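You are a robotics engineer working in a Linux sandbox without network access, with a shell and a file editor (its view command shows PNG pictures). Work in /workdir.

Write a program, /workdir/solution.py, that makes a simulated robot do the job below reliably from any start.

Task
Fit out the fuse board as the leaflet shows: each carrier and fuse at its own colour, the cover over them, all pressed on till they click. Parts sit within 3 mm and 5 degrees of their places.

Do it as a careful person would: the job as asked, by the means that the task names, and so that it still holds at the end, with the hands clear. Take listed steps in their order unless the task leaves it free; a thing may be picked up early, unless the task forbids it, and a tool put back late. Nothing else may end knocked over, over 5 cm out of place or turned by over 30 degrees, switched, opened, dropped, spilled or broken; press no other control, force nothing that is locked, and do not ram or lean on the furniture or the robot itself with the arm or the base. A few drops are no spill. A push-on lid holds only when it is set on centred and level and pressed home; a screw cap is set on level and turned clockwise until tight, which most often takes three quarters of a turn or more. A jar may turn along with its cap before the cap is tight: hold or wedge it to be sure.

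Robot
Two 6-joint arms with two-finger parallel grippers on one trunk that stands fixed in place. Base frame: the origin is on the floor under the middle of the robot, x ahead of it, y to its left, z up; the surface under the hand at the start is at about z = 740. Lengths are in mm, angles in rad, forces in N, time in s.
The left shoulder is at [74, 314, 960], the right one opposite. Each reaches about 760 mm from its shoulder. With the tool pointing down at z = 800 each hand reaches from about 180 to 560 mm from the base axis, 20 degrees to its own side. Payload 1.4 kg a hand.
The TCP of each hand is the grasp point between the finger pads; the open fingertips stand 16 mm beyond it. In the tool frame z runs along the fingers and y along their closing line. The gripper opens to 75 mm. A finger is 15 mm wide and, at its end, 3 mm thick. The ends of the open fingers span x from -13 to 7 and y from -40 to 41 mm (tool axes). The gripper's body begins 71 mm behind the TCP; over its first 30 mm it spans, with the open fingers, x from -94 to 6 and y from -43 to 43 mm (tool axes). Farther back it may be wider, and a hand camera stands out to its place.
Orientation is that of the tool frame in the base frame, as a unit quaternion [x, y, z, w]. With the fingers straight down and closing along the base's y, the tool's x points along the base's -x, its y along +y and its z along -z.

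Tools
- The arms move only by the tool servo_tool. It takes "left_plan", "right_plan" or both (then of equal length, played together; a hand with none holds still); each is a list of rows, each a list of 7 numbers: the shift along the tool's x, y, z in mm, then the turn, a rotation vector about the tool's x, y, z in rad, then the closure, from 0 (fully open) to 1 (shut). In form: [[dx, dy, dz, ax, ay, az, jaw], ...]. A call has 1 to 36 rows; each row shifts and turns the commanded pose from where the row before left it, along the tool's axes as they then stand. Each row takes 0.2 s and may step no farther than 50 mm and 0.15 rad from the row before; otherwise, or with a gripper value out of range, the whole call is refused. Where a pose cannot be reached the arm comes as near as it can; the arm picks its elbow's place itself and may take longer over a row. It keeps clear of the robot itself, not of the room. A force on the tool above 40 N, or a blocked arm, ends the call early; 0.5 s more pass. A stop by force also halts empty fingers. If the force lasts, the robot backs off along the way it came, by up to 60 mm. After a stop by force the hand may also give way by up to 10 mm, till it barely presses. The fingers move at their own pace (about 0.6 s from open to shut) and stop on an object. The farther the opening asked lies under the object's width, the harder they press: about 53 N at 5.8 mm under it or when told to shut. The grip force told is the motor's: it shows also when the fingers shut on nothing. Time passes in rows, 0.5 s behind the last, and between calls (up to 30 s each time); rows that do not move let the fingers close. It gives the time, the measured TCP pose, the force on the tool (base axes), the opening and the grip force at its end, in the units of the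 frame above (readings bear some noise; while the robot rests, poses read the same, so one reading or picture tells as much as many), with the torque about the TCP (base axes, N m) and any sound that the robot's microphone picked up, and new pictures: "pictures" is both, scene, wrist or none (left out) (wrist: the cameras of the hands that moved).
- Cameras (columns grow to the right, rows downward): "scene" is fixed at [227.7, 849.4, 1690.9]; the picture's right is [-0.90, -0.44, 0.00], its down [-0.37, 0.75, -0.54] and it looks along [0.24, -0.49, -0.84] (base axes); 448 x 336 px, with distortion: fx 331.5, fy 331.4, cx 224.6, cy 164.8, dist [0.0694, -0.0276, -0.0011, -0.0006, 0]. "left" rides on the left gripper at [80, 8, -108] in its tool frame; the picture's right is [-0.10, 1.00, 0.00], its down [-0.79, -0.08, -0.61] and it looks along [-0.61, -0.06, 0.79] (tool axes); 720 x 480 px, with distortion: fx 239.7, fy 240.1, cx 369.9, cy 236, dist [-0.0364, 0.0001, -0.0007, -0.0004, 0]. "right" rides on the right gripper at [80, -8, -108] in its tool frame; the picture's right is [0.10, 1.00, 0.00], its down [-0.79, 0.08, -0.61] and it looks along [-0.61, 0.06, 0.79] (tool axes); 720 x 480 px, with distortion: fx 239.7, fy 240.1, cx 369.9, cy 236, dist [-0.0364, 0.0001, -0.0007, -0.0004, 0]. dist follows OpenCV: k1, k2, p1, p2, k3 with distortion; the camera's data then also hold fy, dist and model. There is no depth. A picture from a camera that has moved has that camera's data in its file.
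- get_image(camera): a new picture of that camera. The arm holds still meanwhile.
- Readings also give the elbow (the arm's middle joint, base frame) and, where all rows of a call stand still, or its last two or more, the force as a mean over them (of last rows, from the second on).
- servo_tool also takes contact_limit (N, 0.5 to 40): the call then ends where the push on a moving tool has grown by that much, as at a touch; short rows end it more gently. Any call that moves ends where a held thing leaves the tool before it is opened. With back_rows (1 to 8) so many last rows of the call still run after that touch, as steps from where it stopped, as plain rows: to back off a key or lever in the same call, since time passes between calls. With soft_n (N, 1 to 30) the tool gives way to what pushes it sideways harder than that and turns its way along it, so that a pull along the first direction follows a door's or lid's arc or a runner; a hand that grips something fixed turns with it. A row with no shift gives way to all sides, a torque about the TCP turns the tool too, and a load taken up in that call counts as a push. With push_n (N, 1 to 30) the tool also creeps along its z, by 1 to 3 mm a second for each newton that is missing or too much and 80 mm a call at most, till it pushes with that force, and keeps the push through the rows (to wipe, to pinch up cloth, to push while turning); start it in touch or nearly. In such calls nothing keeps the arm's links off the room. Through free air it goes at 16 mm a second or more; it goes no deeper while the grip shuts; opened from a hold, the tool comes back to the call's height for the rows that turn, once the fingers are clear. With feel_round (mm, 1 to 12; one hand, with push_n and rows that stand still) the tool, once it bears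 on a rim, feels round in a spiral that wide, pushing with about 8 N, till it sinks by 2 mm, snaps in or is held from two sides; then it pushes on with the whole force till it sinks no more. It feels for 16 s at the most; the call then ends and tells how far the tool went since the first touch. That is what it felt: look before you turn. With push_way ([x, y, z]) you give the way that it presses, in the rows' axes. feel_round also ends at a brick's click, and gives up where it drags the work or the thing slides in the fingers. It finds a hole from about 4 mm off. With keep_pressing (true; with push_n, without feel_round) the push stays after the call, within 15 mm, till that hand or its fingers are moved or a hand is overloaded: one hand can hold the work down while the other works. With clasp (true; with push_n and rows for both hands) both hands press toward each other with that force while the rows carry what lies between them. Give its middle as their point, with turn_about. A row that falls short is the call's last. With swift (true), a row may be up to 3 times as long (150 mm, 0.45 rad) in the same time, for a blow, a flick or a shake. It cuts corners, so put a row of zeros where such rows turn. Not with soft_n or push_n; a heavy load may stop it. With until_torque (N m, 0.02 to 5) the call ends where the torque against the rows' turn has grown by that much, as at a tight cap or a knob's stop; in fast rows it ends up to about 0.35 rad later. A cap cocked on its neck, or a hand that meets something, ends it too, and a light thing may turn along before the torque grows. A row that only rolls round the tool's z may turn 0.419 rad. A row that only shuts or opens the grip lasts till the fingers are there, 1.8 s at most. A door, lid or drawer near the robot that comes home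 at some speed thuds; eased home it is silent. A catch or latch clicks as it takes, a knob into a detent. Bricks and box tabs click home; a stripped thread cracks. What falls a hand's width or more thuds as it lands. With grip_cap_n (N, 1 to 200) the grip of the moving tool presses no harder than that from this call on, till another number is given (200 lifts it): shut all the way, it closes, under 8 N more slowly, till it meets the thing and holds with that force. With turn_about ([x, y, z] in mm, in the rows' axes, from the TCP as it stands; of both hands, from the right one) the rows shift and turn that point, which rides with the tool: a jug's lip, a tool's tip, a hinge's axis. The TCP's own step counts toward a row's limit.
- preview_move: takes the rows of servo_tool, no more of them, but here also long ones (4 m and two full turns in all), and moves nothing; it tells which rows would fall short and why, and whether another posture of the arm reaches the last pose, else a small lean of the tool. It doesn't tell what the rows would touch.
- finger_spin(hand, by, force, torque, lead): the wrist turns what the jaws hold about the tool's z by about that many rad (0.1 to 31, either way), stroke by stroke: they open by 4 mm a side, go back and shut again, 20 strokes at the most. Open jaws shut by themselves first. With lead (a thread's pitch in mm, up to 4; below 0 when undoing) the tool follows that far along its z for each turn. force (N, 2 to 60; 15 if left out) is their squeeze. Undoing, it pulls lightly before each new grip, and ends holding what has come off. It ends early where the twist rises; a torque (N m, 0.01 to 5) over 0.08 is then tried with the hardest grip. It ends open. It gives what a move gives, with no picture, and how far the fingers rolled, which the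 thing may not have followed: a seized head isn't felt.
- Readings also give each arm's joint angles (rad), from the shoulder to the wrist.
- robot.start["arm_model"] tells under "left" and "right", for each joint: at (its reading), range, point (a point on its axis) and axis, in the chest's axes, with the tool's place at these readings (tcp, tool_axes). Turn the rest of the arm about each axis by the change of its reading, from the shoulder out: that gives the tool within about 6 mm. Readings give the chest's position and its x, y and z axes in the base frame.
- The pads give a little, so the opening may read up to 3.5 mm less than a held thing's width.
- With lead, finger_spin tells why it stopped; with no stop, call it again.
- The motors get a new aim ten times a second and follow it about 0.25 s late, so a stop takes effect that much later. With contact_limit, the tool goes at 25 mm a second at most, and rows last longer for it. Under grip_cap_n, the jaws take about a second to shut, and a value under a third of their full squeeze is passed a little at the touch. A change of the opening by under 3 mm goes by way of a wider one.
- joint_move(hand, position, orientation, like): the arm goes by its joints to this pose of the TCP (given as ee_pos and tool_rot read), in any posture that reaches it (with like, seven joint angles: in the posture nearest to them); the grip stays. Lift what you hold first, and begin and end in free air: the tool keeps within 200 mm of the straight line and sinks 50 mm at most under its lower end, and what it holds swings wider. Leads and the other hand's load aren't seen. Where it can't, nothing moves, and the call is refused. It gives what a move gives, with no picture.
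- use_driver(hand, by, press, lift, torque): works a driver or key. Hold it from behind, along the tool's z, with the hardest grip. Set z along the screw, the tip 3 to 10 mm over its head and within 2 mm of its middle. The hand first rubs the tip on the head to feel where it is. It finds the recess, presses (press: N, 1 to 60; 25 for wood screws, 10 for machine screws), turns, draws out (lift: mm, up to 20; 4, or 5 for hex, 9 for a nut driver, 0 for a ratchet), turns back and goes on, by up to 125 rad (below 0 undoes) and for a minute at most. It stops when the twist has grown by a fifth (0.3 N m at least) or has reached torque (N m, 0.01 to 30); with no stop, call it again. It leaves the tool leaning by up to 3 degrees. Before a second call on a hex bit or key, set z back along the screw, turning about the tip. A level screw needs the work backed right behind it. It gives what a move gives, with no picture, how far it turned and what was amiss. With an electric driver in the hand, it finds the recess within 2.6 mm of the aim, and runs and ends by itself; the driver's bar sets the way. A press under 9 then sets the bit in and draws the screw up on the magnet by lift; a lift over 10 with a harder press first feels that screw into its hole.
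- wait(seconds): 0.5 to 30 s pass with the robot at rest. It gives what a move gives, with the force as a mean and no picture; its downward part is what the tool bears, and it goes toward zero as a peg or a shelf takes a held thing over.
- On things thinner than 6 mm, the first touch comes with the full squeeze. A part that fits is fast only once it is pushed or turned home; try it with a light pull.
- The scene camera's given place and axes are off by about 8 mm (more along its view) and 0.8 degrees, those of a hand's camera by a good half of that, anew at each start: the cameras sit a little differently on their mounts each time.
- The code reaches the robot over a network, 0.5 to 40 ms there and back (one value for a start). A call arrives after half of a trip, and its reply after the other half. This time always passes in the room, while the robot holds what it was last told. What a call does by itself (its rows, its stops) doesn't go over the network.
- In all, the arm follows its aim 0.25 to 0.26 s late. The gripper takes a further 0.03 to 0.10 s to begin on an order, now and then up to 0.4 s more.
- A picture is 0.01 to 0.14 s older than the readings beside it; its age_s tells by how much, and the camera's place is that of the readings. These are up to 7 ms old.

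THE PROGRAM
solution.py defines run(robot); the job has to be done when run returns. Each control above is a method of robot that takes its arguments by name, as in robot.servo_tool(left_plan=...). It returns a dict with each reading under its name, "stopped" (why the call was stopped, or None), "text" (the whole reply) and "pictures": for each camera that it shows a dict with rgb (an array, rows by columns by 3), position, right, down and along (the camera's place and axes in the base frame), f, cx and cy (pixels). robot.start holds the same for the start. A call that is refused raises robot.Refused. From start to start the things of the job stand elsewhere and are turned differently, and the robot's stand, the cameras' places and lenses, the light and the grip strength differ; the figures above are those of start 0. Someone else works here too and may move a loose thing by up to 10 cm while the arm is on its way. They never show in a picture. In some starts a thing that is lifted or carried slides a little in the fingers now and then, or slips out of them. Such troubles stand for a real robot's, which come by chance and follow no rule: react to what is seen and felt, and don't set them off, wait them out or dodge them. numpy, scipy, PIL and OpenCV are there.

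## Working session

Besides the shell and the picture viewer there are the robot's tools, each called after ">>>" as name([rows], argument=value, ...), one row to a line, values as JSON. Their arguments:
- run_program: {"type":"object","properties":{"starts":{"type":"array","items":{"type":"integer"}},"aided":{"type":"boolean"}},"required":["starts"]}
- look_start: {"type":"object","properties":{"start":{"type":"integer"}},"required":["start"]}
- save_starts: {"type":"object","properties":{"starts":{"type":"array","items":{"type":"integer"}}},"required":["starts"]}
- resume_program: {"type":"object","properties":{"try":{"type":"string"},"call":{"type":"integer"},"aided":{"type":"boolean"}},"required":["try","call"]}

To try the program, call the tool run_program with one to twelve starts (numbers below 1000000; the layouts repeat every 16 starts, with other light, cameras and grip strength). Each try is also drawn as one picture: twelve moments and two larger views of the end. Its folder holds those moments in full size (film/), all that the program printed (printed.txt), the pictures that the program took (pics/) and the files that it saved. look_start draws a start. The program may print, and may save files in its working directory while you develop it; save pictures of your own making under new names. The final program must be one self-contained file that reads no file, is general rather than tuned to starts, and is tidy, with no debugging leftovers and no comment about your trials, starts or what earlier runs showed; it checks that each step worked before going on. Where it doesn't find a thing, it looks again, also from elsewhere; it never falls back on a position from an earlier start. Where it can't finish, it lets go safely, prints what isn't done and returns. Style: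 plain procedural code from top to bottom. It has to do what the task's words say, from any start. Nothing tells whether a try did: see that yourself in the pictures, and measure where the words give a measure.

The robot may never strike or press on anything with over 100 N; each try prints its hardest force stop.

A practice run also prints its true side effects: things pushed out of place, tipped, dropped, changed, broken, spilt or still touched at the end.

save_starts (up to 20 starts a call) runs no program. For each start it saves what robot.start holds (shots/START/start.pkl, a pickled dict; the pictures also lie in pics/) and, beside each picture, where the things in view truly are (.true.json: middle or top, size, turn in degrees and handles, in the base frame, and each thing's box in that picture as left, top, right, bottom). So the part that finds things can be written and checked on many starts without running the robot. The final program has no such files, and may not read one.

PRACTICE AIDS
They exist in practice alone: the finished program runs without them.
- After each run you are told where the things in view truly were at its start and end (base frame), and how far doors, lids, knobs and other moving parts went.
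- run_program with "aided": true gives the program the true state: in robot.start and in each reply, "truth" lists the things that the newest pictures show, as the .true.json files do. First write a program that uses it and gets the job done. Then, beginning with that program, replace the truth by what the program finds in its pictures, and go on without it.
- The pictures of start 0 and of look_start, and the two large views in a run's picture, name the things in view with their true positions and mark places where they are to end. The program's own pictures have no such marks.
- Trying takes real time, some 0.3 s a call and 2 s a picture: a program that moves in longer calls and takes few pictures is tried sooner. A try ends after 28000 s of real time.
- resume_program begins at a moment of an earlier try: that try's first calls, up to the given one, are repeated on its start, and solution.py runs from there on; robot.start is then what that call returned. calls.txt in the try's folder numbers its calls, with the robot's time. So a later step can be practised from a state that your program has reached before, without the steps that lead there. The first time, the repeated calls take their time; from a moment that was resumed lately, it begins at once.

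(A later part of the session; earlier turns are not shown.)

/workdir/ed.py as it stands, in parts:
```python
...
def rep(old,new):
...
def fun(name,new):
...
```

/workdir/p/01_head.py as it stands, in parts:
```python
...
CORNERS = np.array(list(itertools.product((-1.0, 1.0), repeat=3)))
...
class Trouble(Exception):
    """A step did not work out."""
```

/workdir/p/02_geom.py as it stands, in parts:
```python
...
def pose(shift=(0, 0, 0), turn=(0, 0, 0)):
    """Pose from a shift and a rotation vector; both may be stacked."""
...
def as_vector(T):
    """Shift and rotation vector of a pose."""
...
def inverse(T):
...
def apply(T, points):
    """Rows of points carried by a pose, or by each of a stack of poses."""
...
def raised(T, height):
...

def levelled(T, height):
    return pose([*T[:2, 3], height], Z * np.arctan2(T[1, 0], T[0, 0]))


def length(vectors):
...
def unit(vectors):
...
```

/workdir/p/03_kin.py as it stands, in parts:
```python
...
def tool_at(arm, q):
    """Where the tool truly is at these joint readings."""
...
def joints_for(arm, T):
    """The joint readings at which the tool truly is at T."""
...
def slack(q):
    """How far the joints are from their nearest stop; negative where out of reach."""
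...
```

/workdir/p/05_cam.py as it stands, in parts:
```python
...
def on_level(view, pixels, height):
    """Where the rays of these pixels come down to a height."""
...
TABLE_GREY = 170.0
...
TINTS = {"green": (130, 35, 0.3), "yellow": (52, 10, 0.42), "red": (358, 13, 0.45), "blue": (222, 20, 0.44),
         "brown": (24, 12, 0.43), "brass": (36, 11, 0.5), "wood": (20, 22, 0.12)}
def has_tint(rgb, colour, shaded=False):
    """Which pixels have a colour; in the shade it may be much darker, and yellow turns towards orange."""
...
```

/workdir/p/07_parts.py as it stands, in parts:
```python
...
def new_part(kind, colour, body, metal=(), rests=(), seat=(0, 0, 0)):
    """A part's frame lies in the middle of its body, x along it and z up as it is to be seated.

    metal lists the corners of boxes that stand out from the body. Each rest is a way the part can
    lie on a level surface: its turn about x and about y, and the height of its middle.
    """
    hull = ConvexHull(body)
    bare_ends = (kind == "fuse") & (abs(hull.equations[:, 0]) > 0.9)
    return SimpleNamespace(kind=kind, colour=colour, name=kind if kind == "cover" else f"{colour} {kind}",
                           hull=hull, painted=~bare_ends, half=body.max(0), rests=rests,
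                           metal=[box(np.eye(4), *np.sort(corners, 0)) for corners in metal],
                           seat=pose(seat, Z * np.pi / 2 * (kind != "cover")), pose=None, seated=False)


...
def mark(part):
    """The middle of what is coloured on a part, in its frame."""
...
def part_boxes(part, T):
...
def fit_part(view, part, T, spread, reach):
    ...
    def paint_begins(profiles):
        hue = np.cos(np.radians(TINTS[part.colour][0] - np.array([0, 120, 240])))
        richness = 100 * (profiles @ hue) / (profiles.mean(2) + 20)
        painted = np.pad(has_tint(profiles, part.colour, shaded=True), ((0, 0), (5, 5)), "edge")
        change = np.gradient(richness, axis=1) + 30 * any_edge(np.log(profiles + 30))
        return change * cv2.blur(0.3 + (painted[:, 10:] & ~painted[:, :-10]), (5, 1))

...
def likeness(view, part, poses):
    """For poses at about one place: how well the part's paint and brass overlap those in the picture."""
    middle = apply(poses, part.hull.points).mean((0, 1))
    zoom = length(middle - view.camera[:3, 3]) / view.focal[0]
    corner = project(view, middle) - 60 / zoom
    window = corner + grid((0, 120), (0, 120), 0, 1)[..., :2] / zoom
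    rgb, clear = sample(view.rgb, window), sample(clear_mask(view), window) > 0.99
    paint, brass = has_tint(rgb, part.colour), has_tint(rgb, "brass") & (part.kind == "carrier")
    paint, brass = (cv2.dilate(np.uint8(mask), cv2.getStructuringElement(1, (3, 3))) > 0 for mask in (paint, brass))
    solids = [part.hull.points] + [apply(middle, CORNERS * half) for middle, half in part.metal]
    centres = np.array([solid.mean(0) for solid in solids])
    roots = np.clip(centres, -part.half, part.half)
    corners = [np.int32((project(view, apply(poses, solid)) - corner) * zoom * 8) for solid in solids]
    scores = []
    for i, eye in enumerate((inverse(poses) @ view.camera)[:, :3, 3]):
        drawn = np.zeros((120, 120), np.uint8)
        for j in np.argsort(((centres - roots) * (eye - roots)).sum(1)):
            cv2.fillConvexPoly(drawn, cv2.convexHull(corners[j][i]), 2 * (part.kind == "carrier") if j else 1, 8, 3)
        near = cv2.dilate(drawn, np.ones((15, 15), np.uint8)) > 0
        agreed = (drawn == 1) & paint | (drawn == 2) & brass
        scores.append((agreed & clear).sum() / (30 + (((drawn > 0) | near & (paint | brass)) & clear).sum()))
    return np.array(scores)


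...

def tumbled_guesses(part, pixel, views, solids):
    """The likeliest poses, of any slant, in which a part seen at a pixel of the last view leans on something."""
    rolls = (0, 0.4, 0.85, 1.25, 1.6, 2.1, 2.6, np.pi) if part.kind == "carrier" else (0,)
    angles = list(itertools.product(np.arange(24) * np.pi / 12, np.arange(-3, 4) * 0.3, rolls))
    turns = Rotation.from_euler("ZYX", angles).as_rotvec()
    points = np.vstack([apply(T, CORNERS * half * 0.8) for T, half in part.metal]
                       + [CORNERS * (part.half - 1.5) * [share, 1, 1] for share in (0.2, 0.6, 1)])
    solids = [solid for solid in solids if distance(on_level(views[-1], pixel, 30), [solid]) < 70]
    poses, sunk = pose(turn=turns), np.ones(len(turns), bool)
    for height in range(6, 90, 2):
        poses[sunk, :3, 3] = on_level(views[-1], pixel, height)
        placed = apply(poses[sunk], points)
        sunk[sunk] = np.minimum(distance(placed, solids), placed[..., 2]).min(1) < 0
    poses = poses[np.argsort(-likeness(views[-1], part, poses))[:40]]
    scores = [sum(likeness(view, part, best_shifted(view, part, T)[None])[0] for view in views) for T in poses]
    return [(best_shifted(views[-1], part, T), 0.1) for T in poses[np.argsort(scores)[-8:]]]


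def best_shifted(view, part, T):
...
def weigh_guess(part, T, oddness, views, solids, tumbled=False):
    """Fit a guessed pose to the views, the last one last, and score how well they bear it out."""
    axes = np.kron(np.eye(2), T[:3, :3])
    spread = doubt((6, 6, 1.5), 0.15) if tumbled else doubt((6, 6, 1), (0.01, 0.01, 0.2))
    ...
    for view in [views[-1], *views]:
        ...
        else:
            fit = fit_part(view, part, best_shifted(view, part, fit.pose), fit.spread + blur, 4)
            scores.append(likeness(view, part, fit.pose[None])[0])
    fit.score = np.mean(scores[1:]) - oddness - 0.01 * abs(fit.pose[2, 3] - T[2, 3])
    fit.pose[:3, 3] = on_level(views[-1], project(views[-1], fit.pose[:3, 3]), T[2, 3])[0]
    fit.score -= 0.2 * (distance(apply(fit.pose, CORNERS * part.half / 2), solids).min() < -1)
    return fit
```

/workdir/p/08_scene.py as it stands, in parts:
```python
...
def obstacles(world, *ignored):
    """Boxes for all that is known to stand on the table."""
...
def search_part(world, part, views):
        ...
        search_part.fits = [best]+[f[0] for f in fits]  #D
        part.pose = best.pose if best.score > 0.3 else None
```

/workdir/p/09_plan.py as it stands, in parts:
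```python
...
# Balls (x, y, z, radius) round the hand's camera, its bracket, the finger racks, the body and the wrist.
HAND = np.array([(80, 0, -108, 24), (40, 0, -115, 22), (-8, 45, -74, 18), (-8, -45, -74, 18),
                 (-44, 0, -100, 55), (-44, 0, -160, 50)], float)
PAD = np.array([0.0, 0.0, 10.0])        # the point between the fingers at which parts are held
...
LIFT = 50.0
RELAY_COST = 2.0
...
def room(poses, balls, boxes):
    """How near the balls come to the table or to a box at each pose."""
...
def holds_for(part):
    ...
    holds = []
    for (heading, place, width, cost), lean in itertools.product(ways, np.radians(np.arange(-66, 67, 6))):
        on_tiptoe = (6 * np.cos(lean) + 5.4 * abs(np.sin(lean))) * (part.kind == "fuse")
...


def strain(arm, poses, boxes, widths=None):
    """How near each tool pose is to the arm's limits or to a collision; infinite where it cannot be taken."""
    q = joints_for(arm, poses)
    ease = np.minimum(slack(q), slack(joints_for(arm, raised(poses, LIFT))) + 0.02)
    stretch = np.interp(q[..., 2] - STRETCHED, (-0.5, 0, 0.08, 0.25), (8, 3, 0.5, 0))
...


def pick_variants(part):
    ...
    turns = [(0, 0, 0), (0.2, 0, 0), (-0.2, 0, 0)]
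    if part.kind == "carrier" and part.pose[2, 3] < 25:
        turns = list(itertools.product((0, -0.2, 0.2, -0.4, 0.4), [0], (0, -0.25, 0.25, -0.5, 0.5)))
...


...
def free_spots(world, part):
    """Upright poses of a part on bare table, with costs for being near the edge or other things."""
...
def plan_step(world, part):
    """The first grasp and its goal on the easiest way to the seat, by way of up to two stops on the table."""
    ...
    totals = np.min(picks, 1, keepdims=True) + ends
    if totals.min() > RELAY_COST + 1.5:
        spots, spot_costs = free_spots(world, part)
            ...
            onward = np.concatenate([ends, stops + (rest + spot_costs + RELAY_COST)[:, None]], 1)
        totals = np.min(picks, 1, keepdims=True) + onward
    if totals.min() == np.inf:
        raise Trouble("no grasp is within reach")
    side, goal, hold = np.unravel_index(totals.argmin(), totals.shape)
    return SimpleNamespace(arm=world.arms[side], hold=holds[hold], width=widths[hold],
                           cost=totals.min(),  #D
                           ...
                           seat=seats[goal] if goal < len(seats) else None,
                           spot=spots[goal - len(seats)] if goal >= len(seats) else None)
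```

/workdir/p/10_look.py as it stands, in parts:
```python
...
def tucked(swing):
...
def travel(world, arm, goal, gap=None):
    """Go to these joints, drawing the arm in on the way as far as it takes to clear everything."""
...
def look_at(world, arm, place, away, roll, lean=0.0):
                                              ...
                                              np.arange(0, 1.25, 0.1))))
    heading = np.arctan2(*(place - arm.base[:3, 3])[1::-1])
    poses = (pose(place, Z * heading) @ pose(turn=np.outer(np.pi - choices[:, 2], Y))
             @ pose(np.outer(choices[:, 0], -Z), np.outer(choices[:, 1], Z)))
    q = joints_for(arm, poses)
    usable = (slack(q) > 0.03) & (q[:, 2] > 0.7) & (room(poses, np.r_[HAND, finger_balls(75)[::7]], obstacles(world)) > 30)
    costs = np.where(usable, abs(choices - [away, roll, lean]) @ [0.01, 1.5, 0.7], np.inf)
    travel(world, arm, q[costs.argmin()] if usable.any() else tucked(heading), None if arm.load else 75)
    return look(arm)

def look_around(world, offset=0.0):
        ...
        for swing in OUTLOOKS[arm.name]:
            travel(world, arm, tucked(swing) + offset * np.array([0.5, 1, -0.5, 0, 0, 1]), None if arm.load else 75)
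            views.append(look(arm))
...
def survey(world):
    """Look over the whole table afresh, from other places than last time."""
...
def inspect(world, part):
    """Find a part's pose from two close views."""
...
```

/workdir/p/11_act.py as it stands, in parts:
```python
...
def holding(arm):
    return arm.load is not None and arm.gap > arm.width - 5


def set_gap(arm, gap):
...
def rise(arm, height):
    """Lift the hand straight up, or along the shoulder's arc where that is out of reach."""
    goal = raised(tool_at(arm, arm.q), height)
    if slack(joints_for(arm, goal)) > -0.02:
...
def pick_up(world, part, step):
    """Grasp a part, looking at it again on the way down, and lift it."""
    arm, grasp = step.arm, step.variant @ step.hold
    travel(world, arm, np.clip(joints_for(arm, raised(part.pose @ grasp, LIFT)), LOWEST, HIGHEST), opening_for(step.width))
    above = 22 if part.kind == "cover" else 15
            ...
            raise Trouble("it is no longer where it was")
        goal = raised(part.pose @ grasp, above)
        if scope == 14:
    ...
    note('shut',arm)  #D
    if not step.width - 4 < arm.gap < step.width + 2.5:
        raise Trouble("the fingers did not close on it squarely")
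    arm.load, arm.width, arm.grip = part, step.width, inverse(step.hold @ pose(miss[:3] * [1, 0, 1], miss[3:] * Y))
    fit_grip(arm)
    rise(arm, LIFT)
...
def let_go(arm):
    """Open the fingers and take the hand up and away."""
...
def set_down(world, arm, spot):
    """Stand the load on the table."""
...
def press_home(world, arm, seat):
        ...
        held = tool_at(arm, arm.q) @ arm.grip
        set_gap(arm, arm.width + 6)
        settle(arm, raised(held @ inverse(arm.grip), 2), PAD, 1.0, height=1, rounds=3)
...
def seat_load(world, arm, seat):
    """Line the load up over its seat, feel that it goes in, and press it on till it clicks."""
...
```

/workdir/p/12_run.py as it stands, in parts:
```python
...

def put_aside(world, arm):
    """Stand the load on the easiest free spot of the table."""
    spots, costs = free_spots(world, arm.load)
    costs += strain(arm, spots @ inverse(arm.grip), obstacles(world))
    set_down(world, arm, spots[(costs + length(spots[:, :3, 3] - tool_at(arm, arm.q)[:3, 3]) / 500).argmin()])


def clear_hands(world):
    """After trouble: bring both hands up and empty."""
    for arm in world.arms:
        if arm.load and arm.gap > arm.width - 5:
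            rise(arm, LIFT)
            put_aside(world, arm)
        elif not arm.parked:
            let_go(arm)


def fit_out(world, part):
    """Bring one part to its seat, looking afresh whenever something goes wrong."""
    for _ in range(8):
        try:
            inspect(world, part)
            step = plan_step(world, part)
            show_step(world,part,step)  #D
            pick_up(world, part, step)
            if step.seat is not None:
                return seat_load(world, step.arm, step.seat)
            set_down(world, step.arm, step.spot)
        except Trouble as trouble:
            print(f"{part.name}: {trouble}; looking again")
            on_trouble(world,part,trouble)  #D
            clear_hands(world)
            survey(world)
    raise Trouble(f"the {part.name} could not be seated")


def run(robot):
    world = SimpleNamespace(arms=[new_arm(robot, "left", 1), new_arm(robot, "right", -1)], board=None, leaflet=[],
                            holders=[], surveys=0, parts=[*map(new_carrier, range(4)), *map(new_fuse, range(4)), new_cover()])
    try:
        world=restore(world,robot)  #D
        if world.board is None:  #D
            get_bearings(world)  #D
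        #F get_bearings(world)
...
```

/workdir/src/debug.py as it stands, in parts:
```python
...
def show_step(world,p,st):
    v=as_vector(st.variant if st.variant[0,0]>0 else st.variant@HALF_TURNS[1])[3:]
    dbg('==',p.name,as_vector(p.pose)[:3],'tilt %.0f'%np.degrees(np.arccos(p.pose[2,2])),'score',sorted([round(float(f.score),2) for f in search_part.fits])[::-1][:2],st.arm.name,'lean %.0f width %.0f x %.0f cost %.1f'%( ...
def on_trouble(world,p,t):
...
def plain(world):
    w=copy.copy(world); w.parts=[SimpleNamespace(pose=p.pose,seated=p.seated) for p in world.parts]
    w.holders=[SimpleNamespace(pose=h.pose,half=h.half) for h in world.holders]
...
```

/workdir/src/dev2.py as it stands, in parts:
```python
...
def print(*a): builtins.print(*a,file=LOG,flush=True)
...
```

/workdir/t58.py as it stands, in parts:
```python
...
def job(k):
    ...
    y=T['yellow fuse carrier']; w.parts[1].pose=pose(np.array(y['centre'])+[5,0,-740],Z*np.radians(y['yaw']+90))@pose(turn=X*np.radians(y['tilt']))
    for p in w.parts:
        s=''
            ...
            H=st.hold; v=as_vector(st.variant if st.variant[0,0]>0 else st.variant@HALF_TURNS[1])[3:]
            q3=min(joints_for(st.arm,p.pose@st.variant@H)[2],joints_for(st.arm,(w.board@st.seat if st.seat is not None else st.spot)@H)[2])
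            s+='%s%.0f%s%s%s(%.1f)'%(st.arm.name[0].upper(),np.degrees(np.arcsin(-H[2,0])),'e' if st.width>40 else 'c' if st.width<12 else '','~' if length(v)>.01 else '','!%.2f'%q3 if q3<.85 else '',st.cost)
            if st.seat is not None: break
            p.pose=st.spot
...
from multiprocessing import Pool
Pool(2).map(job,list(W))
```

View /workdir/v/a.png

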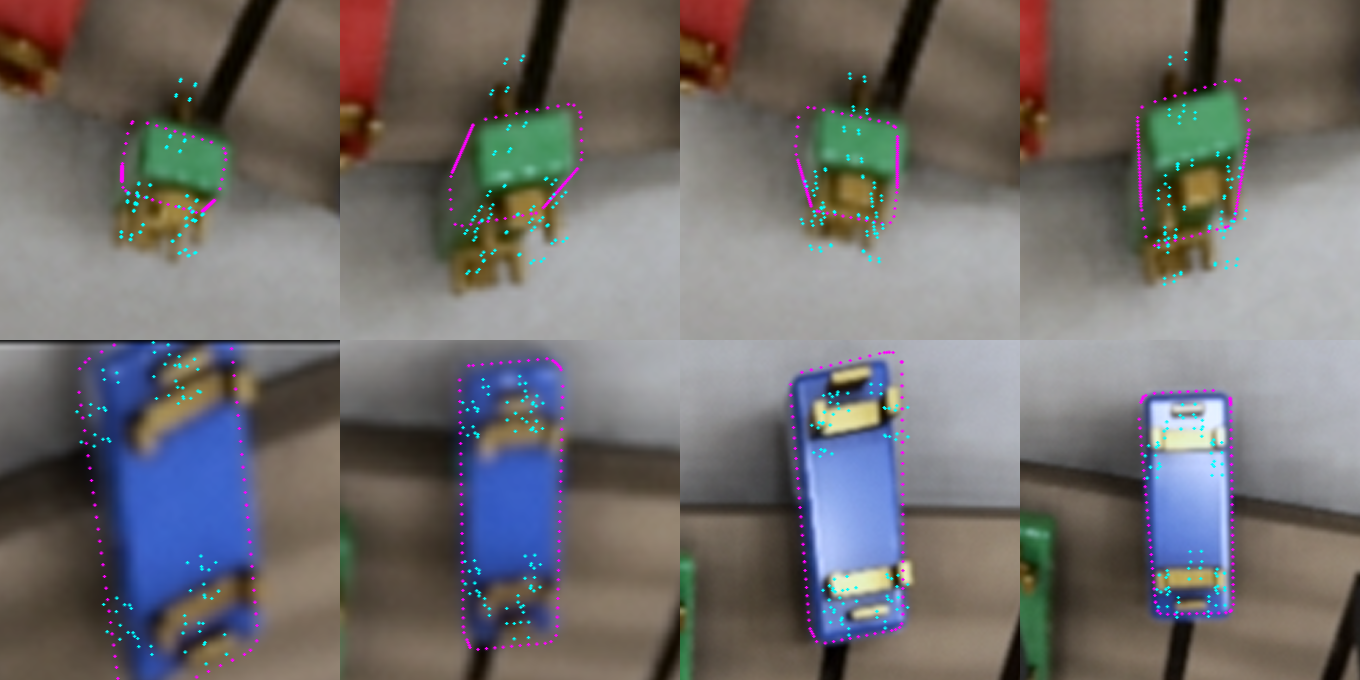

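```bash
cd /workdir && cat > e6.py <<'EOF'
from ed import *
fun('has_tint','''def has_tint(rgb, colour, shade=False, glare=False):
    """Which pixels have a colour. In the shade it may be much darker and off in hue, under glare paler."""
    hue, tolerance, least = TINTS[colour]
    h, s, v = cv2.split(cv2.cvtColor(rgb / TABLE_GREY, cv2.COLOR_RGB2HSV))
    rich = (s > least) & (s * v > least / (9 if shade else 4)) | glare & (s * v > 0.3) & (v > 1)
    return rich & (abs((h - hue + 180) % 360 - 180) < tolerance + shade * np.interp(s, (0.6, 0.75), (0, 12)))
''')
rep('shaded=True','shade=True')
rep('''paint, brass = has_tint(rgb, part.colour), has_tint(rgb, "brass") & (part.kind == "carrier")''',
'''paint = has_tint(rgb, part.colour, glare=True)
    brass = (has_tint(rgb, "brass") | has_tint(rgb, "yellow", glare=True) & ~has_tint(rgb, "yellow")) & (part.kind == "carrier")''')
fun('tumbled_guesses','''def tumbled_guesses(part, pixel, views, solids):
    """The likeliest poses, of any slant, in which a part seen at a pixel of the last view leans on something."""
    rolls = (0, 0.4, 0.85, 1.25, 1.6, 2.1, 2.6, np.pi) if part.kind == "carrier" else (0,)
    angles = list(itertools.product(np.arange(24) * np.pi / 12, np.arange(-3, 4) * 0.33, rolls))
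    turns = Rotation.from_euler("ZYX", angles).as_rotvec()
    core = np.outer(np.linspace(-0.8, 0.8, 5), part.half * X)
    corners = np.vstack([apply(T, CORNERS * half) for T, half in part_boxes(part, np.eye(4))])
    for height in range(10, 75, 9):
        poses = pose(on_level(views[-1], pixel, height), turns)
        sunk, floating = (room(poses, np.c_[points, np.zeros(len(points))], solids) for points in (core, corners))
        poses = poses[(sunk > 0) & (floating < 3)]
        if len(poses):
            poses = poses[np.argsort(likeness(views[-1], part, poses) + 0.03 * poses[:, 2, 2])[-10:]]
            scores = [sum(likeness(view, part, best_shifted(view, part, T)[None])[0] for view in views) for T in poses]
            for T in poses[np.argsort(scores)[-3:]]:
                yield T, 0.09 - 0.03 * T[2, 2]
''')
rep('''            scores.append(likeness(view, part, fit.pose[None])[0])
''','''            scores.append(likeness(view, part, fit.pose[None])[0] ** 0.7 * fit.share ** 0.3)
''')
EOF
python3 e6.py; python3 t62.py | grep -v "^\["
```

```text
green carrier [404.54 384.78  46.  ] tilt 60 score 0.62 level 0.23 [435.0, 380.0, 768.0] 41 5.9s
green carrier [406.1  384.58  46.  ] tilt 55 score 0.59 level 0.31 [435.0, 380.0, 768.0] 41 5.5s
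blue carrier [429.7  450.71  29.  ] tilt 0 score 0.58 level 0.58 [429.0, 459.0, 768.0] 21 1.9s
blue carrier [430.65 452.27  28.  ] tilt 22 score 0.67 level 0.59 [429.0, 459.0, 768.0] 21 2.4s
```

View /workdir/v/a.png

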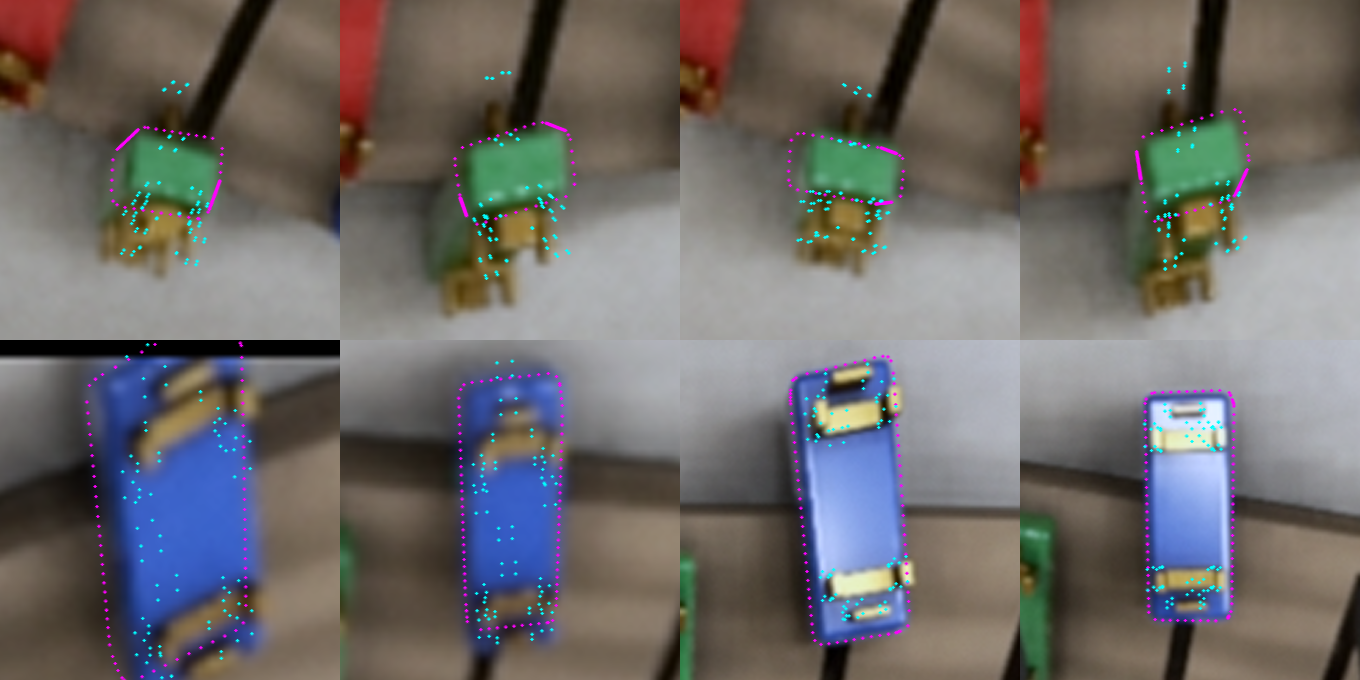

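```bash
cd /workdir && cat > e7.py <<'EOF'
from ed import *
rep('''def levelled(T, height):''','''def backed(T, way):
    """A tool pose drawn back as steeply upward as it can go in the plane of its pads."""
    return T @ pose(unit(T[..., 2, :3] * [1, 0, 1]) * way)


def levelled(T, height):''')
rep('''HAND = np.array([(80, 0, -108, 24), (40, 0, -115, 22), (-8, 45, -74, 18), (-8, -45, -74, 18),''',
    '''HAND = np.array([(80, 0, -108, 23), (40, 0, -115, 22), (-8, 36, -74, 16), (-8, -36, -74, 16),''')
rep('slack(joints_for(arm, raised(poses, LIFT)))','slack(joints_for(arm, backed(poses, LIFT)))')
rep('pose=None, seated=False)','pose=None, tumbled=False, seated=False)')
rep('''    fit.score -= 0.2 * (distance''','''    fit.tumbled = tumbled
    fit.score -= 0.2 * (distance''')
rep('''        part.pose = best.pose if best.score > 0.3 else None
''','''        part.pose, part.tumbled = best.pose if best.score > 0.33 else None, best.tumbled
''')
rep('''    if part.kind == "carrier" and part.pose[2, 3] < 25:''','''    if part.kind == "carrier" and (part.pose[2, 3] < 25 or part.pose[2, 2] < 0.98):''')
rep('np.arange(-66, 67, 6)','np.arange(-72, 73, 6)')
rep('''    if totals.min() > RELAY_COST + 1.5:''','''    if totals.min() > RELAY_COST + 1.5 or part.tumbled:''')
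rep('''        totals = np.min(picks, 1, keepdims=True) + onward
    if totals.min() == np.inf:
        raise Trouble("no grasp is within reach")
''','''        totals = np.min(picks, 1, keepdims=True) + onward
        totals[:, :len(seats) * part.tumbled] = np.inf
    if totals.min() == np.inf:
        return plan_pinch(world, part)
''')
rep('''                           spot=spots[goal - len(seats)] if goal >= len(seats) else None)
''','''                           spot=spots[goal - len(seats)] if goal >= len(seats) else None, square=True)


def pointing(arm, places, leans, rolls):
    """Tool poses at places, with the fingers leant away from the shoulder and rolled."""
    outward = places - arm.base[:3, 3]
    return (pose(places, np.multiply.outer(np.arctan2(outward[..., 1], outward[..., 0]), Z))
            @ pose(turn=np.outer(np.pi - leans, Y)) @ pose(turn=np.outer(rolls, Z)))


def plan_pinch(world, part):
    """A pinch of any slant across a part that offers no square grasp, by which to bring it to a better place."""
    arm = min(world.arms, key=lambda arm: length(part.pose[:3, 3] - arm.base[:3, 3]))
    width, end = {"carrier": (29, 26), "fuse": (13.5, 19), "cover": (28, 0)}[part.kind]
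    choices = np.array(list(itertools.product((0, -end, end), (0, 3, 6, 9), np.arange(-0.4, 1.4, 0.08),
                                              np.arange(-1.9, 2, 0.19))))
    places = apply(part.pose, mark(part) + np.outer(choices[:, 0], X)) + np.outer(choices[:, 1], Z)
    poses = pointing(arm, places, *choices[:, 2:].T) @ pose(-PAD)
    holds = inverse(part.pose) @ poses
    costs = (strain(arm, poses, obstacles(world), np.full(len(poses), width)) + abs(choices) @ [0.03, 0.15, 0.5, 0]
             + 8 * holds[:, 0, 1] ** 2 * bool(end))
    if costs.min() == np.inf:
        raise Trouble("no grasp is within reach")
    return SimpleNamespace(arm=arm, hold=holds[costs.argmin()], width=width, variant=np.eye(4), seat=None, spot=None,
                           cost=costs.min(), choice=choices[costs.argmin()],  #D
                           square=False)
''')
rep('''    heading = np.arctan2(*(place - arm.base[:3, 3])[1::-1])
    poses = (pose(place, Z * heading) @ pose(turn=np.outer(np.pi - choices[:, 2], Y))
             @ pose(np.outer(choices[:, 0], -Z), np.outer(choices[:, 1], Z)))
''','''    poses = pointing(arm, place, choices[:, 2], choices[:, 1]) @ pose(np.outer(choices[:, 0], -Z))
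''')
rep('''    travel(world, arm, q[costs.argmin()] if usable.any() else tucked(heading), None if arm.load else 75)
''','''    goal = q[costs.argmin()] if usable.any() else tucked(np.arctan2(*(place - arm.base[:3, 3])[1::-1]))
    travel(world, arm, goal, 75)
''')
rep("np.array([0.5, 1, -0.5, 0, 0, 1]), None if arm.load else 75)","np.array([0.5, 1, -0.5, 0, 0, 1]), 75)")
rep('''    """Lift the hand straight up, or along the shoulder's arc where that is out of reach."""
    goal = raised(tool_at(arm, arm.q), height)''','''    """Draw the hand straight up and out, or along the shoulder's arc where that is out of reach."""
    goal = backed(tool_at(arm, arm.q), height)''')
rep('joints_for(arm, raised(part.pose @ grasp, LIFT))','joints_for(arm, backed(part.pose @ grasp, LIFT))')
rep('goal = raised(part.pose @ grasp, above)','goal = backed(part.pose @ grasp, above)')
rep('''    if not step.width - 4 < arm.gap < step.width + 2.5:
        raise Trouble("the fingers did not close on it squarely")
    arm.load, arm.width, arm.grip = part, step.width, inverse(step.hold @ pose(miss[:3] * [1, 0, 1], miss[3:] * Y))
''','''    if arm.gap < 5 or step.square and not -4 < arm.gap - step.width < 2.5:
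        raise Trouble("the fingers did not close on it squarely")
    arm.load, arm.width, arm.grip = part, arm.gap, inverse(step.hold @ pose(miss[:3] * [1, 0, 1], miss[3:] * Y))
''')
rep('arm.gap > arm.width - 5\n\n','arm.gap > arm.width - 4\n\n')
rep('set_gap(arm, arm.width + 6)','set_gap(arm, arm.width + 7)')
fun('put_aside','''def put_aside(world, arm):
    """Set the load down on the easiest free spot of the table, as nearly upright as the hand can hold it."""
    held = tool_at(arm, arm.q) @ arm.grip
    slants = np.outer(np.linspace(0, 1, 5), as_vector(inverse(levelled(held, 0)) @ held)[3:])[:, None]
    spots, costs = free_spots(world, arm.load)
    spots = spots @ pose(turn=slants)
    costs = costs + 4 * length(slants) + length(spots[..., :3, 3] - held[:3, 3]) / 500
    costs += abs(length(spots[..., :2, 3] - arm.base[:2, 3]) - 430) / 150
    costs += strain(arm, spots @ inverse(arm.grip), obstacles(world), np.full(costs.shape, arm.width - 12))
    set_down(world, arm, spots.reshape(-1, 4, 4)[costs.argmin()])
''')
fun('clear_hands','''def clear_hands(world):
    """After trouble: bring both hands up and empty."""
    for arm in world.arms:
        if holding(arm):
            rise(arm, LIFT)
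            put_aside(world, arm)
        elif not arm.parked:
            let_go(arm)
''')
fun('fit_out','''def fit_out(world, part):
    """Bring one part to its seat, looking afresh whenever something goes wrong."""
    troubled, misses = False, 0
    for _ in range(14):
        try:
            if troubled:
                clear_hands(world)
                survey(world)
            inspect(world, part)
            step = plan_pinch(world, part) if misses % 3 == 2 else plan_step(world, part)
            show_step(world,part,step)  #D
            misses += 1
            pick_up(world, part, step)
            troubled, misses = False, 0
            if step.seat is not None:
                return seat_load(world, step.arm, step.seat)
            if step.square:
                set_down(world, step.arm, step.spot)
            else:
                put_aside(world, step.arm)
        except Trouble as trouble:
            print(f"{part.name}: {trouble}; looking again")
            on_trouble(world,part,trouble)  #D
            troubled = True
    raise Trouble(f"the {part.name} could not be seated")
''')
rep("if st.seat is not None else st.spot[:3,3])","if st.seat is not None else st.spot[:3,3] if st.square else ('PINCH',st.choice),'TUMBLED'*p.tumbled)")
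rep("SimpleNamespace(pose=p.pose,seated=p.seated)","SimpleNamespace(pose=p.pose,seated=p.seated,tumbled=p.tumbled)")
EOF
python3 e7.py; sed -i "s/            if st.seat is not None: break/            if not st.square: s+='PINCH%s'%st.choice; break\n            if st.seat is not None: break/; s/else st.spot)@H/else st.spot if st.square else p.pose)@H/; s/    for p in w.parts:/    for p in w.parts: p.tumbled=False\n    for p in w.parts:/" t58.py; sed -i 's/Pool(2).map(job,list(W))/Pool(2).map(job,list(map(int,sys.argv[1:])) or list(W))/' t58.py; python3 t58.py 3 10 11 13
```

```text
3 L54(2.9) L24!0.85(3.9)PINCH[26.    6.    1.28  1.14] L42(1.3) L48(1.7) L42(2.2) R6(4.7)L36(1.8) L36(1.3) L48(2.1) R48(4.7)L42(1.2) 4
10 L0(0.5) L-7(3.2)PINCH[26.    6.    1.12 -1.71] L12(0.7) L42(5.2)L24e(2.0) L6(0.5) R18(3.8)L0(0.6) L0(0.7) L12(1.1) L48(1.8) 9
11 L12(0.6) L-48c(7.9)L12(0.5) L12(0.5) L24(0.7) L30(0.9) L12(0.6) L12(0.5) L12(0.6) L72(3.7) 5
13 L42e(3.1) L54~(4.7) L30(0.9) L-4(0.4)PINCH[ 0.    0.    0.08 -0.  ] L42(2.0) L24(1.3) L18(0.9) R24(1.3) R60(2.4) 5
```

```bash
cd /workdir && python3 build.py trouble=4
```

```text
1633 lines
```

>>> run_program(starts=[3,5,9,10,11,13], aided=true)

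```text
start 3: the program ran to its end; ended at 197 s after 87 calls; force stops 0; side effects: fb carrier0 is still touched; picture: runs/037_start3/film.png
truly, at the start (base frame, mm): slate fuse board middle [651.0, 199.0, 758.0], turned 106.0 degrees; green fuse carrier middle [454.0, 439.0, 769.0], turned -104.0 degrees; green fuse middle [449.0, 14.0, 747.0], turned -170.0 degrees; yellow fuse carrier middle [748.0, 580.0, 761.0], turned 105.0 degrees; yellow fuse middle [425.0, -143.0, 747.0], turned -16.0 degrees; red fuse carrier middle [440.0, 380.0, 769.0], turned -104.0 degrees; red fuse middle [444.0, 100.0, 747.0], turned -78.0 degrees; blue fuse carrier middle [666.0, 383.0, 761.0], turned 70.0 degrees; blue fuse middle [515.0, -103.0, 757.0], turned -90.0 degrees; clear fuse cover middle [685.0, -175.0, 783.0], turned 28.0 degrees; fuse holder middle [515.0, -80.0, 747.0], turned -90.0 degrees; carrier holder middle [462.0, 468.0, 751.0], turned -104.0 degrees
truly, at the end (base frame, mm): slate fuse board middle [643.0, 197.0, 758.0], turned 104.0 degrees; green fuse carrier middle [654.0, 115.0, 790.0], turned -76.0 degrees; green fuse middle [449.0, 14.0, 747.0], turned -170.0 degrees; yellow fuse carrier middle [748.0, 580.0, 761.0], turned 105.0 degrees; yellow fuse middle [425.0, -143.0, 747.0], turned -16.0 degrees; red fuse carrier middle [439.0, 379.0, 769.0], turned -104.0 degrees; red fuse middle [444.0, 100.0, 747.0], turned -78.0 degrees; blue fuse carrier middle [666.0, 383.0, 761.0], turned 70.0 degrees; blue fuse middle [515.0, -103.0, 757.0], turned -90.0 degrees; clear fuse cover middle [685.0, -175.0, 783.0], turned 28.0 degrees; fuse holder middle [515.0, -80.0, 747.0], turned -90.0 degrees; leaflet middle [875.0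, 265.0, 873.0], turned -93.0 degrees; carrier holder middle [461.0, 466.0, 751.0], turned -104.0 degrees
green carrier: the board is no longer where it was; looking again
or width in () if widths is None else set(widths):
                                           ~~~^^^^^^^^
TypeError: unhashable type: 'numpy.ndarray'

start 5: the program ran to its end; ended at 492 s after 225 calls; force stops 0; side effects: fb carrier1 is still touched; picture: runs/037_start5/film.png
truly, at the start (base frame, mm): slate fuse board middle [552.0, 182.0, 758.0], turned -42.0 degrees; green fuse carrier middle [513.0, 481.0, 769.0], turned -78.0 degrees; green fuse middle [429.0, -100.0, 747.0], turned 179.0 degrees; yellow fuse carrier middle [442.0, 642.0, 753.0], turned 132.0 degrees; yellow fuse middle [382.0, -246.0, 747.0], turned -47.0 degrees; red fuse carrier middle [571.0, 352.0, 761.0], turned -104.0 degrees; red fuse middle [464.0, 4.0, 747.0], turned 94.0 degrees; blue fuse carrier middle [501.0, 540.0, 769.0], turned -78.0 degrees; blue fuse middle [501.0, -161.0, 757.0], turned -97.0 degrees; clear fuse cover middle [692.0, -147.0, 783.0], turned 145.0 degrees; fuse holder middle [504.0, -137.0, 747.0], turned -97.0 degrees; carrier holder middle [507.0, 510.0, 751.0], turned -78.0 degrees
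truly, at the end (base frame, mm): slate fuse board middle [552.0, 182.0, 758.0], turned -42.0 degrees; green fuse carrier middle [498.0, 243.0, 784.0], turned -42.0 degrees; green fuse middle [429.0, -100.0, 747.0], turned 179.0 degrees; yellow fuse carrier middle [504.0, 654.0, 796.0], turned 11.0 degrees; yellow fuse middle [382.0, -246.0, 747.0], turned -47.0 degrees; red fuse carrier middle [571.0, 352.0, 761.0], turned -104.0 degrees; red fuse middle [464.0, 4.0, 747.0], turned 94.0 degrees; blue fuse carrier middle [501.0, 539.0, 769.0], turned -78.0 degrees; blue fuse middle [501.0, -161.0, 757.0], turned -97.0 degrees; clear fuse cover middle [692.0, -147.0, 783.0], turned 145.0 degrees; carrier holder middle [507.0, 509.0, 751.0], turned -78.0 degrees
yellow carrier: the fingers did not close on it squarely; looking again
yellow carrier: the fingers did not close on it squarely; looking again
or width in () if widths is None else set(widths):
                                           ~~~^^^^^^^^
TypeError: unhashable type: 'numpy.ndarray'

start 9: the program ran to its end; ended at 511 s after 221 calls; force stops 0; side effects: fb carrier1 is still touched; picture: runs/037_start9/film.png
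truly, at the start (base frame, mm): slate fuse board middle [391.0, 194.0, 758.0], turned 46.0 degrees; green fuse carrier middle [493.0, 464.0, 769.0], turned -107.0 degrees; green fuse middle [258.0, -54.0, 747.0], turned -79.0 degrees; yellow fuse carrier middle [445.0, 599.0, 753.0], turned -176.0 degrees; yellow fuse middle [268.0, -223.0, 747.0], turned 98.0 degrees; red fuse carrier middle [476.0, 406.0, 769.0], turned -107.0 degrees; red fuse middle [240.0, 2.0, 747.0], turned 175.0 degrees; blue fuse carrier middle [510.0, 521.0, 769.0], turned -107.0 degrees; blue fuse middle [267.0, -157.0, 747.0], turned -149.0 degrees; clear fuse cover middle [467.0, -133.0, 783.0], turned -90.0 degrees; fuse holder middle [365.0, -80.0, 747.0], turned -90.0 degrees; carrier holder middle [502.0, 492.0, 751.0], turned -107.0 degrees
truly, at the end (base frame, mm): slate fuse board middle [391.0, 194.0, 758.0], turned 46.0 degrees; green fuse carrier middle [328.0, 143.0, 784.0], turned -134.0 degrees; green fuse middle [258.0, -54.0, 747.0], turned -79.0 degrees; yellow fuse carrier middle [379.0, 528.0, 802.0], turned 27.0 degrees; yellow fuse middle [268.0, -223.0, 747.0], turned 98.0 degrees; red fuse carrier middle [480.0, 407.0, 769.0], turned -107.0 degrees; red fuse middle [240.0, 2.0, 747.0], turned 175.0 degrees; blue fuse carrier middle [509.0, 521.0, 769.0], turned -107.0 degrees; blue fuse middle [267.0, -157.0, 747.0], turned -149.0 degrees; clear fuse cover middle [467.0, -133.0, 783.0], turned -90.0 degrees; carrier holder middle [502.0, 493.0, 751.0], turned -107.0 degrees
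yellow carrier: the fingers did not close on it squarely; looking again
yellow carrier: it is no longer where it was; looking again
or width in () if widths is None else set(widths):
                                           ~~~^^^^^^^^
TypeError: unhashable type: 'numpy.ndarray'

start 10: the program ran to its end; ended at 465 s after 188 calls; force stops 0; side effects: fb carrier0 is still touched; picture: runs/037_start10/film.png
truly, at the start (base frame, mm): slate fuse board middle [516.0, 269.0, 758.0], turned -6.0 degrees; green fuse carrier middle [430.0, 493.0, 761.0], turned 2.0 degrees; green fuse middle [437.0, 72.0, 747.0], turned 119.0 degrees; yellow fuse carrier middle [644.0, 755.0, 761.0], turned 63.0 degrees; yellow fuse middle [504.0, -124.0, 747.0], turned 130.0 degrees; red fuse carrier middle [499.0, 474.0, 761.0], turned 86.0 degrees; red fuse middle [436.0, 128.0, 747.0], turned -57.0 degrees; blue fuse carrier middle [637.0, 533.0, 769.0], turned -70.0 degrees; blue fuse middle [420.0, -52.0, 747.0], turned 102.0 degrees; clear fuse cover middle [673.0, 51.0, 783.0], turned 80.0 degrees; fuse holder middle [515.0, 20.0, 747.0], turned -90.0 degrees
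truly, at the end (base frame, mm): slate fuse board middle [516.0, 269.0, 758.0], turned -6.0 degrees; green fuse carrier middle [427.0, 291.0, 865.0], turned 174.0 degrees; green fuse middle [437.0, 72.0, 747.0], turned 119.0 degrees; yellow fuse carrier middle [644.0, 755.0, 761.0], turned 63.0 degrees; yellow fuse middle [504.0, -124.0, 747.0], turned 130.0 degrees; red fuse carrier middle [497.0, 448.0, 753.0], turned -94.0 degrees; red fuse middle [436.0, 128.0, 747.0], turned -57.0 degrees; blue fuse carrier middle [637.0, 533.0, 769.0], turned -70.0 degrees; blue fuse middle [420.0, -52.0, 747.0], turned 102.0 degrees; clear fuse cover middle [673.0, 51.0, 783.0], turned 80.0 degrees; fuse holder middle [515.0, 20.0, 747.0], turned -90.0 degrees; carrier holder middle [647.0, 505.0, 751.0], turned -70.0 degrees
green carrier: it is no longer where it was; looking again
green carrier: it is no longer where it was; looking again
green carrier: it has shifted between the fingers; looking again
or width in () if widths is None else set(widths):
                                           ~~~^^^^^^^^
TypeError: unhashable type: 'numpy.ndarray'

start 11: the program ran to its end; ended at 313 s after 130 calls; force stops 0; side effects: fb carrier1 is still touched; picture: runs/037_start11/film.png
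truly, at the start (base frame, mm): slate fuse board middle [499.0, 252.0, 758.0], turned -95.0 degrees; green fuse carrier middle [489.0, 518.0, 769.0], turned -112.0 degrees; green fuse middle [554.0, -7.0, 747.0], turned -132.0 degrees; yellow fuse carrier middle [576.0, 674.0, 753.0], turned -113.0 degrees; yellow fuse middle [371.0, -77.0, 747.0], turned 71.0 degrees; red fuse carrier middle [466.0, 463.0, 769.0], turned -112.0 degrees; red fuse middle [360.0, 125.0, 747.0], turned -10.0 degrees; blue fuse carrier middle [511.0, 574.0, 769.0], turned -112.0 degrees; blue fuse middle [400.0, 8.0, 747.0], turned -30.0 degrees; clear fuse cover middle [725.0, -5.0, 783.0], turned -98.0 degrees; fuse holder middle [465.0, -30.0, 747.0], turned -90.0 degrees; carrier holder middle [500.0, 546.0, 751.0], turned -112.0 degrees
truly, at the end (base frame, mm): slate fuse board middle [499.0, 252.0, 758.0], turned -95.0 degrees; green fuse carrier middle [515.0, 332.0, 784.0], turned -95.0 degrees; green fuse middle [554.0, -7.0, 747.0], turned -132.0 degrees; yellow fuse carrier middle [526.0, 724.0, 793.0], turned 68.0 degrees; yellow fuse middle [371.0, -77.0, 747.0], turned 71.0 degrees; red fuse carrier middle [466.0, 463.0, 769.0], turned -112.0 degrees; blue fuse carrier middle [511.0, 574.0, 769.0], turned -112.0 degrees; blue fuse middle [400.0, 8.0, 747.0], turned -30.0 degrees; clear fuse cover middle [725.0, -5.0, 783.0], turned -98.0 degrees; carrier holder middle [500.0, 546.0, 751.0], turned -112.0 degrees; leaflet middle [752.0, 359.0, 873.0], turned -104.0 degrees
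yellow carrier: it is no longer where it was; looking again
or width in () if widths is None else set(widths):
                                           ~~~^^^^^^^^
TypeError: unhashable type: 'numpy.ndarray'

start 13: the program ran to its end; ended at 326 s after 121 calls; force stops 0; side effects: fb carrier0 is still touched; picture: runs/037_start13/film.png
truly, at the start (base frame, mm): slate fuse board middle [570.0, 157.0, 758.0], turned -169.0 degrees; green fuse carrier middle [477.0, 407.0, 769.0], turned -86.0 degrees; green fuse middle [517.0, -53.0, 757.0], turned -89.0 degrees; yellow fuse carrier middle [619.0, 630.0, 761.0], turned 159.0 degrees; yellow fuse middle [422.0, -109.0, 747.0], turned -123.0 degrees; red fuse carrier middle [481.0, 347.0, 769.0], turned -86.0 degrees; red fuse middle [432.0, 14.0, 747.0], turned -178.0 degrees; blue fuse carrier middle [429.0, 459.0, 768.0], turned 103.0 degrees; blue fuse middle [517.0, -101.0, 757.0], turned -89.0 degrees; clear fuse cover middle [662.0, -169.0, 783.0], turned 66.0 degrees; fuse holder middle [517.0, -78.0, 747.0], turned -89.0 degrees; carrier holder middle [475.0, 437.0, 751.0], turned -86.0 degrees
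truly, at the end (base frame, mm): slate fuse board middle [570.0, 157.0, 758.0], turned -169.0 degrees; green fuse carrier middle [477.0, 403.0, 817.0], turned -87.0 degrees; green fuse middle [517.0, -53.0, 757.0], turned -89.0 degrees; yellow fuse carrier middle [619.0, 630.0, 761.0], turned 159.0 degrees; yellow fuse middle [422.0, -109.0, 747.0], turned -123.0 degrees; red fuse carrier middle [481.0, 347.0, 769.0], turned -86.0 degrees; red fuse middle [432.0, 14.0, 747.0], turned -178.0 degrees; blue fuse carrier middle [429.0, 459.0, 768.0], turned 103.0 degrees; blue fuse middle [517.0, -101.0, 757.0], turned -89.0 degrees; clear fuse cover middle [662.0, -169.0, 783.0], turned 66.0 degrees; carrier holder middle [475.0, 437.0, 751.0], turned -86.0 degrees; leaflet middle [850.0, 243.0, 873.0], turned -94.0 degrees
green carrier: it is no longer where it was; looking again
green carrier: it is no longer where it was; looking again
or width in () if widths is None else set(widths):
                                           ~~~^^^^^^^^
TypeError: unhashable type: 'numpy.ndarray'
```

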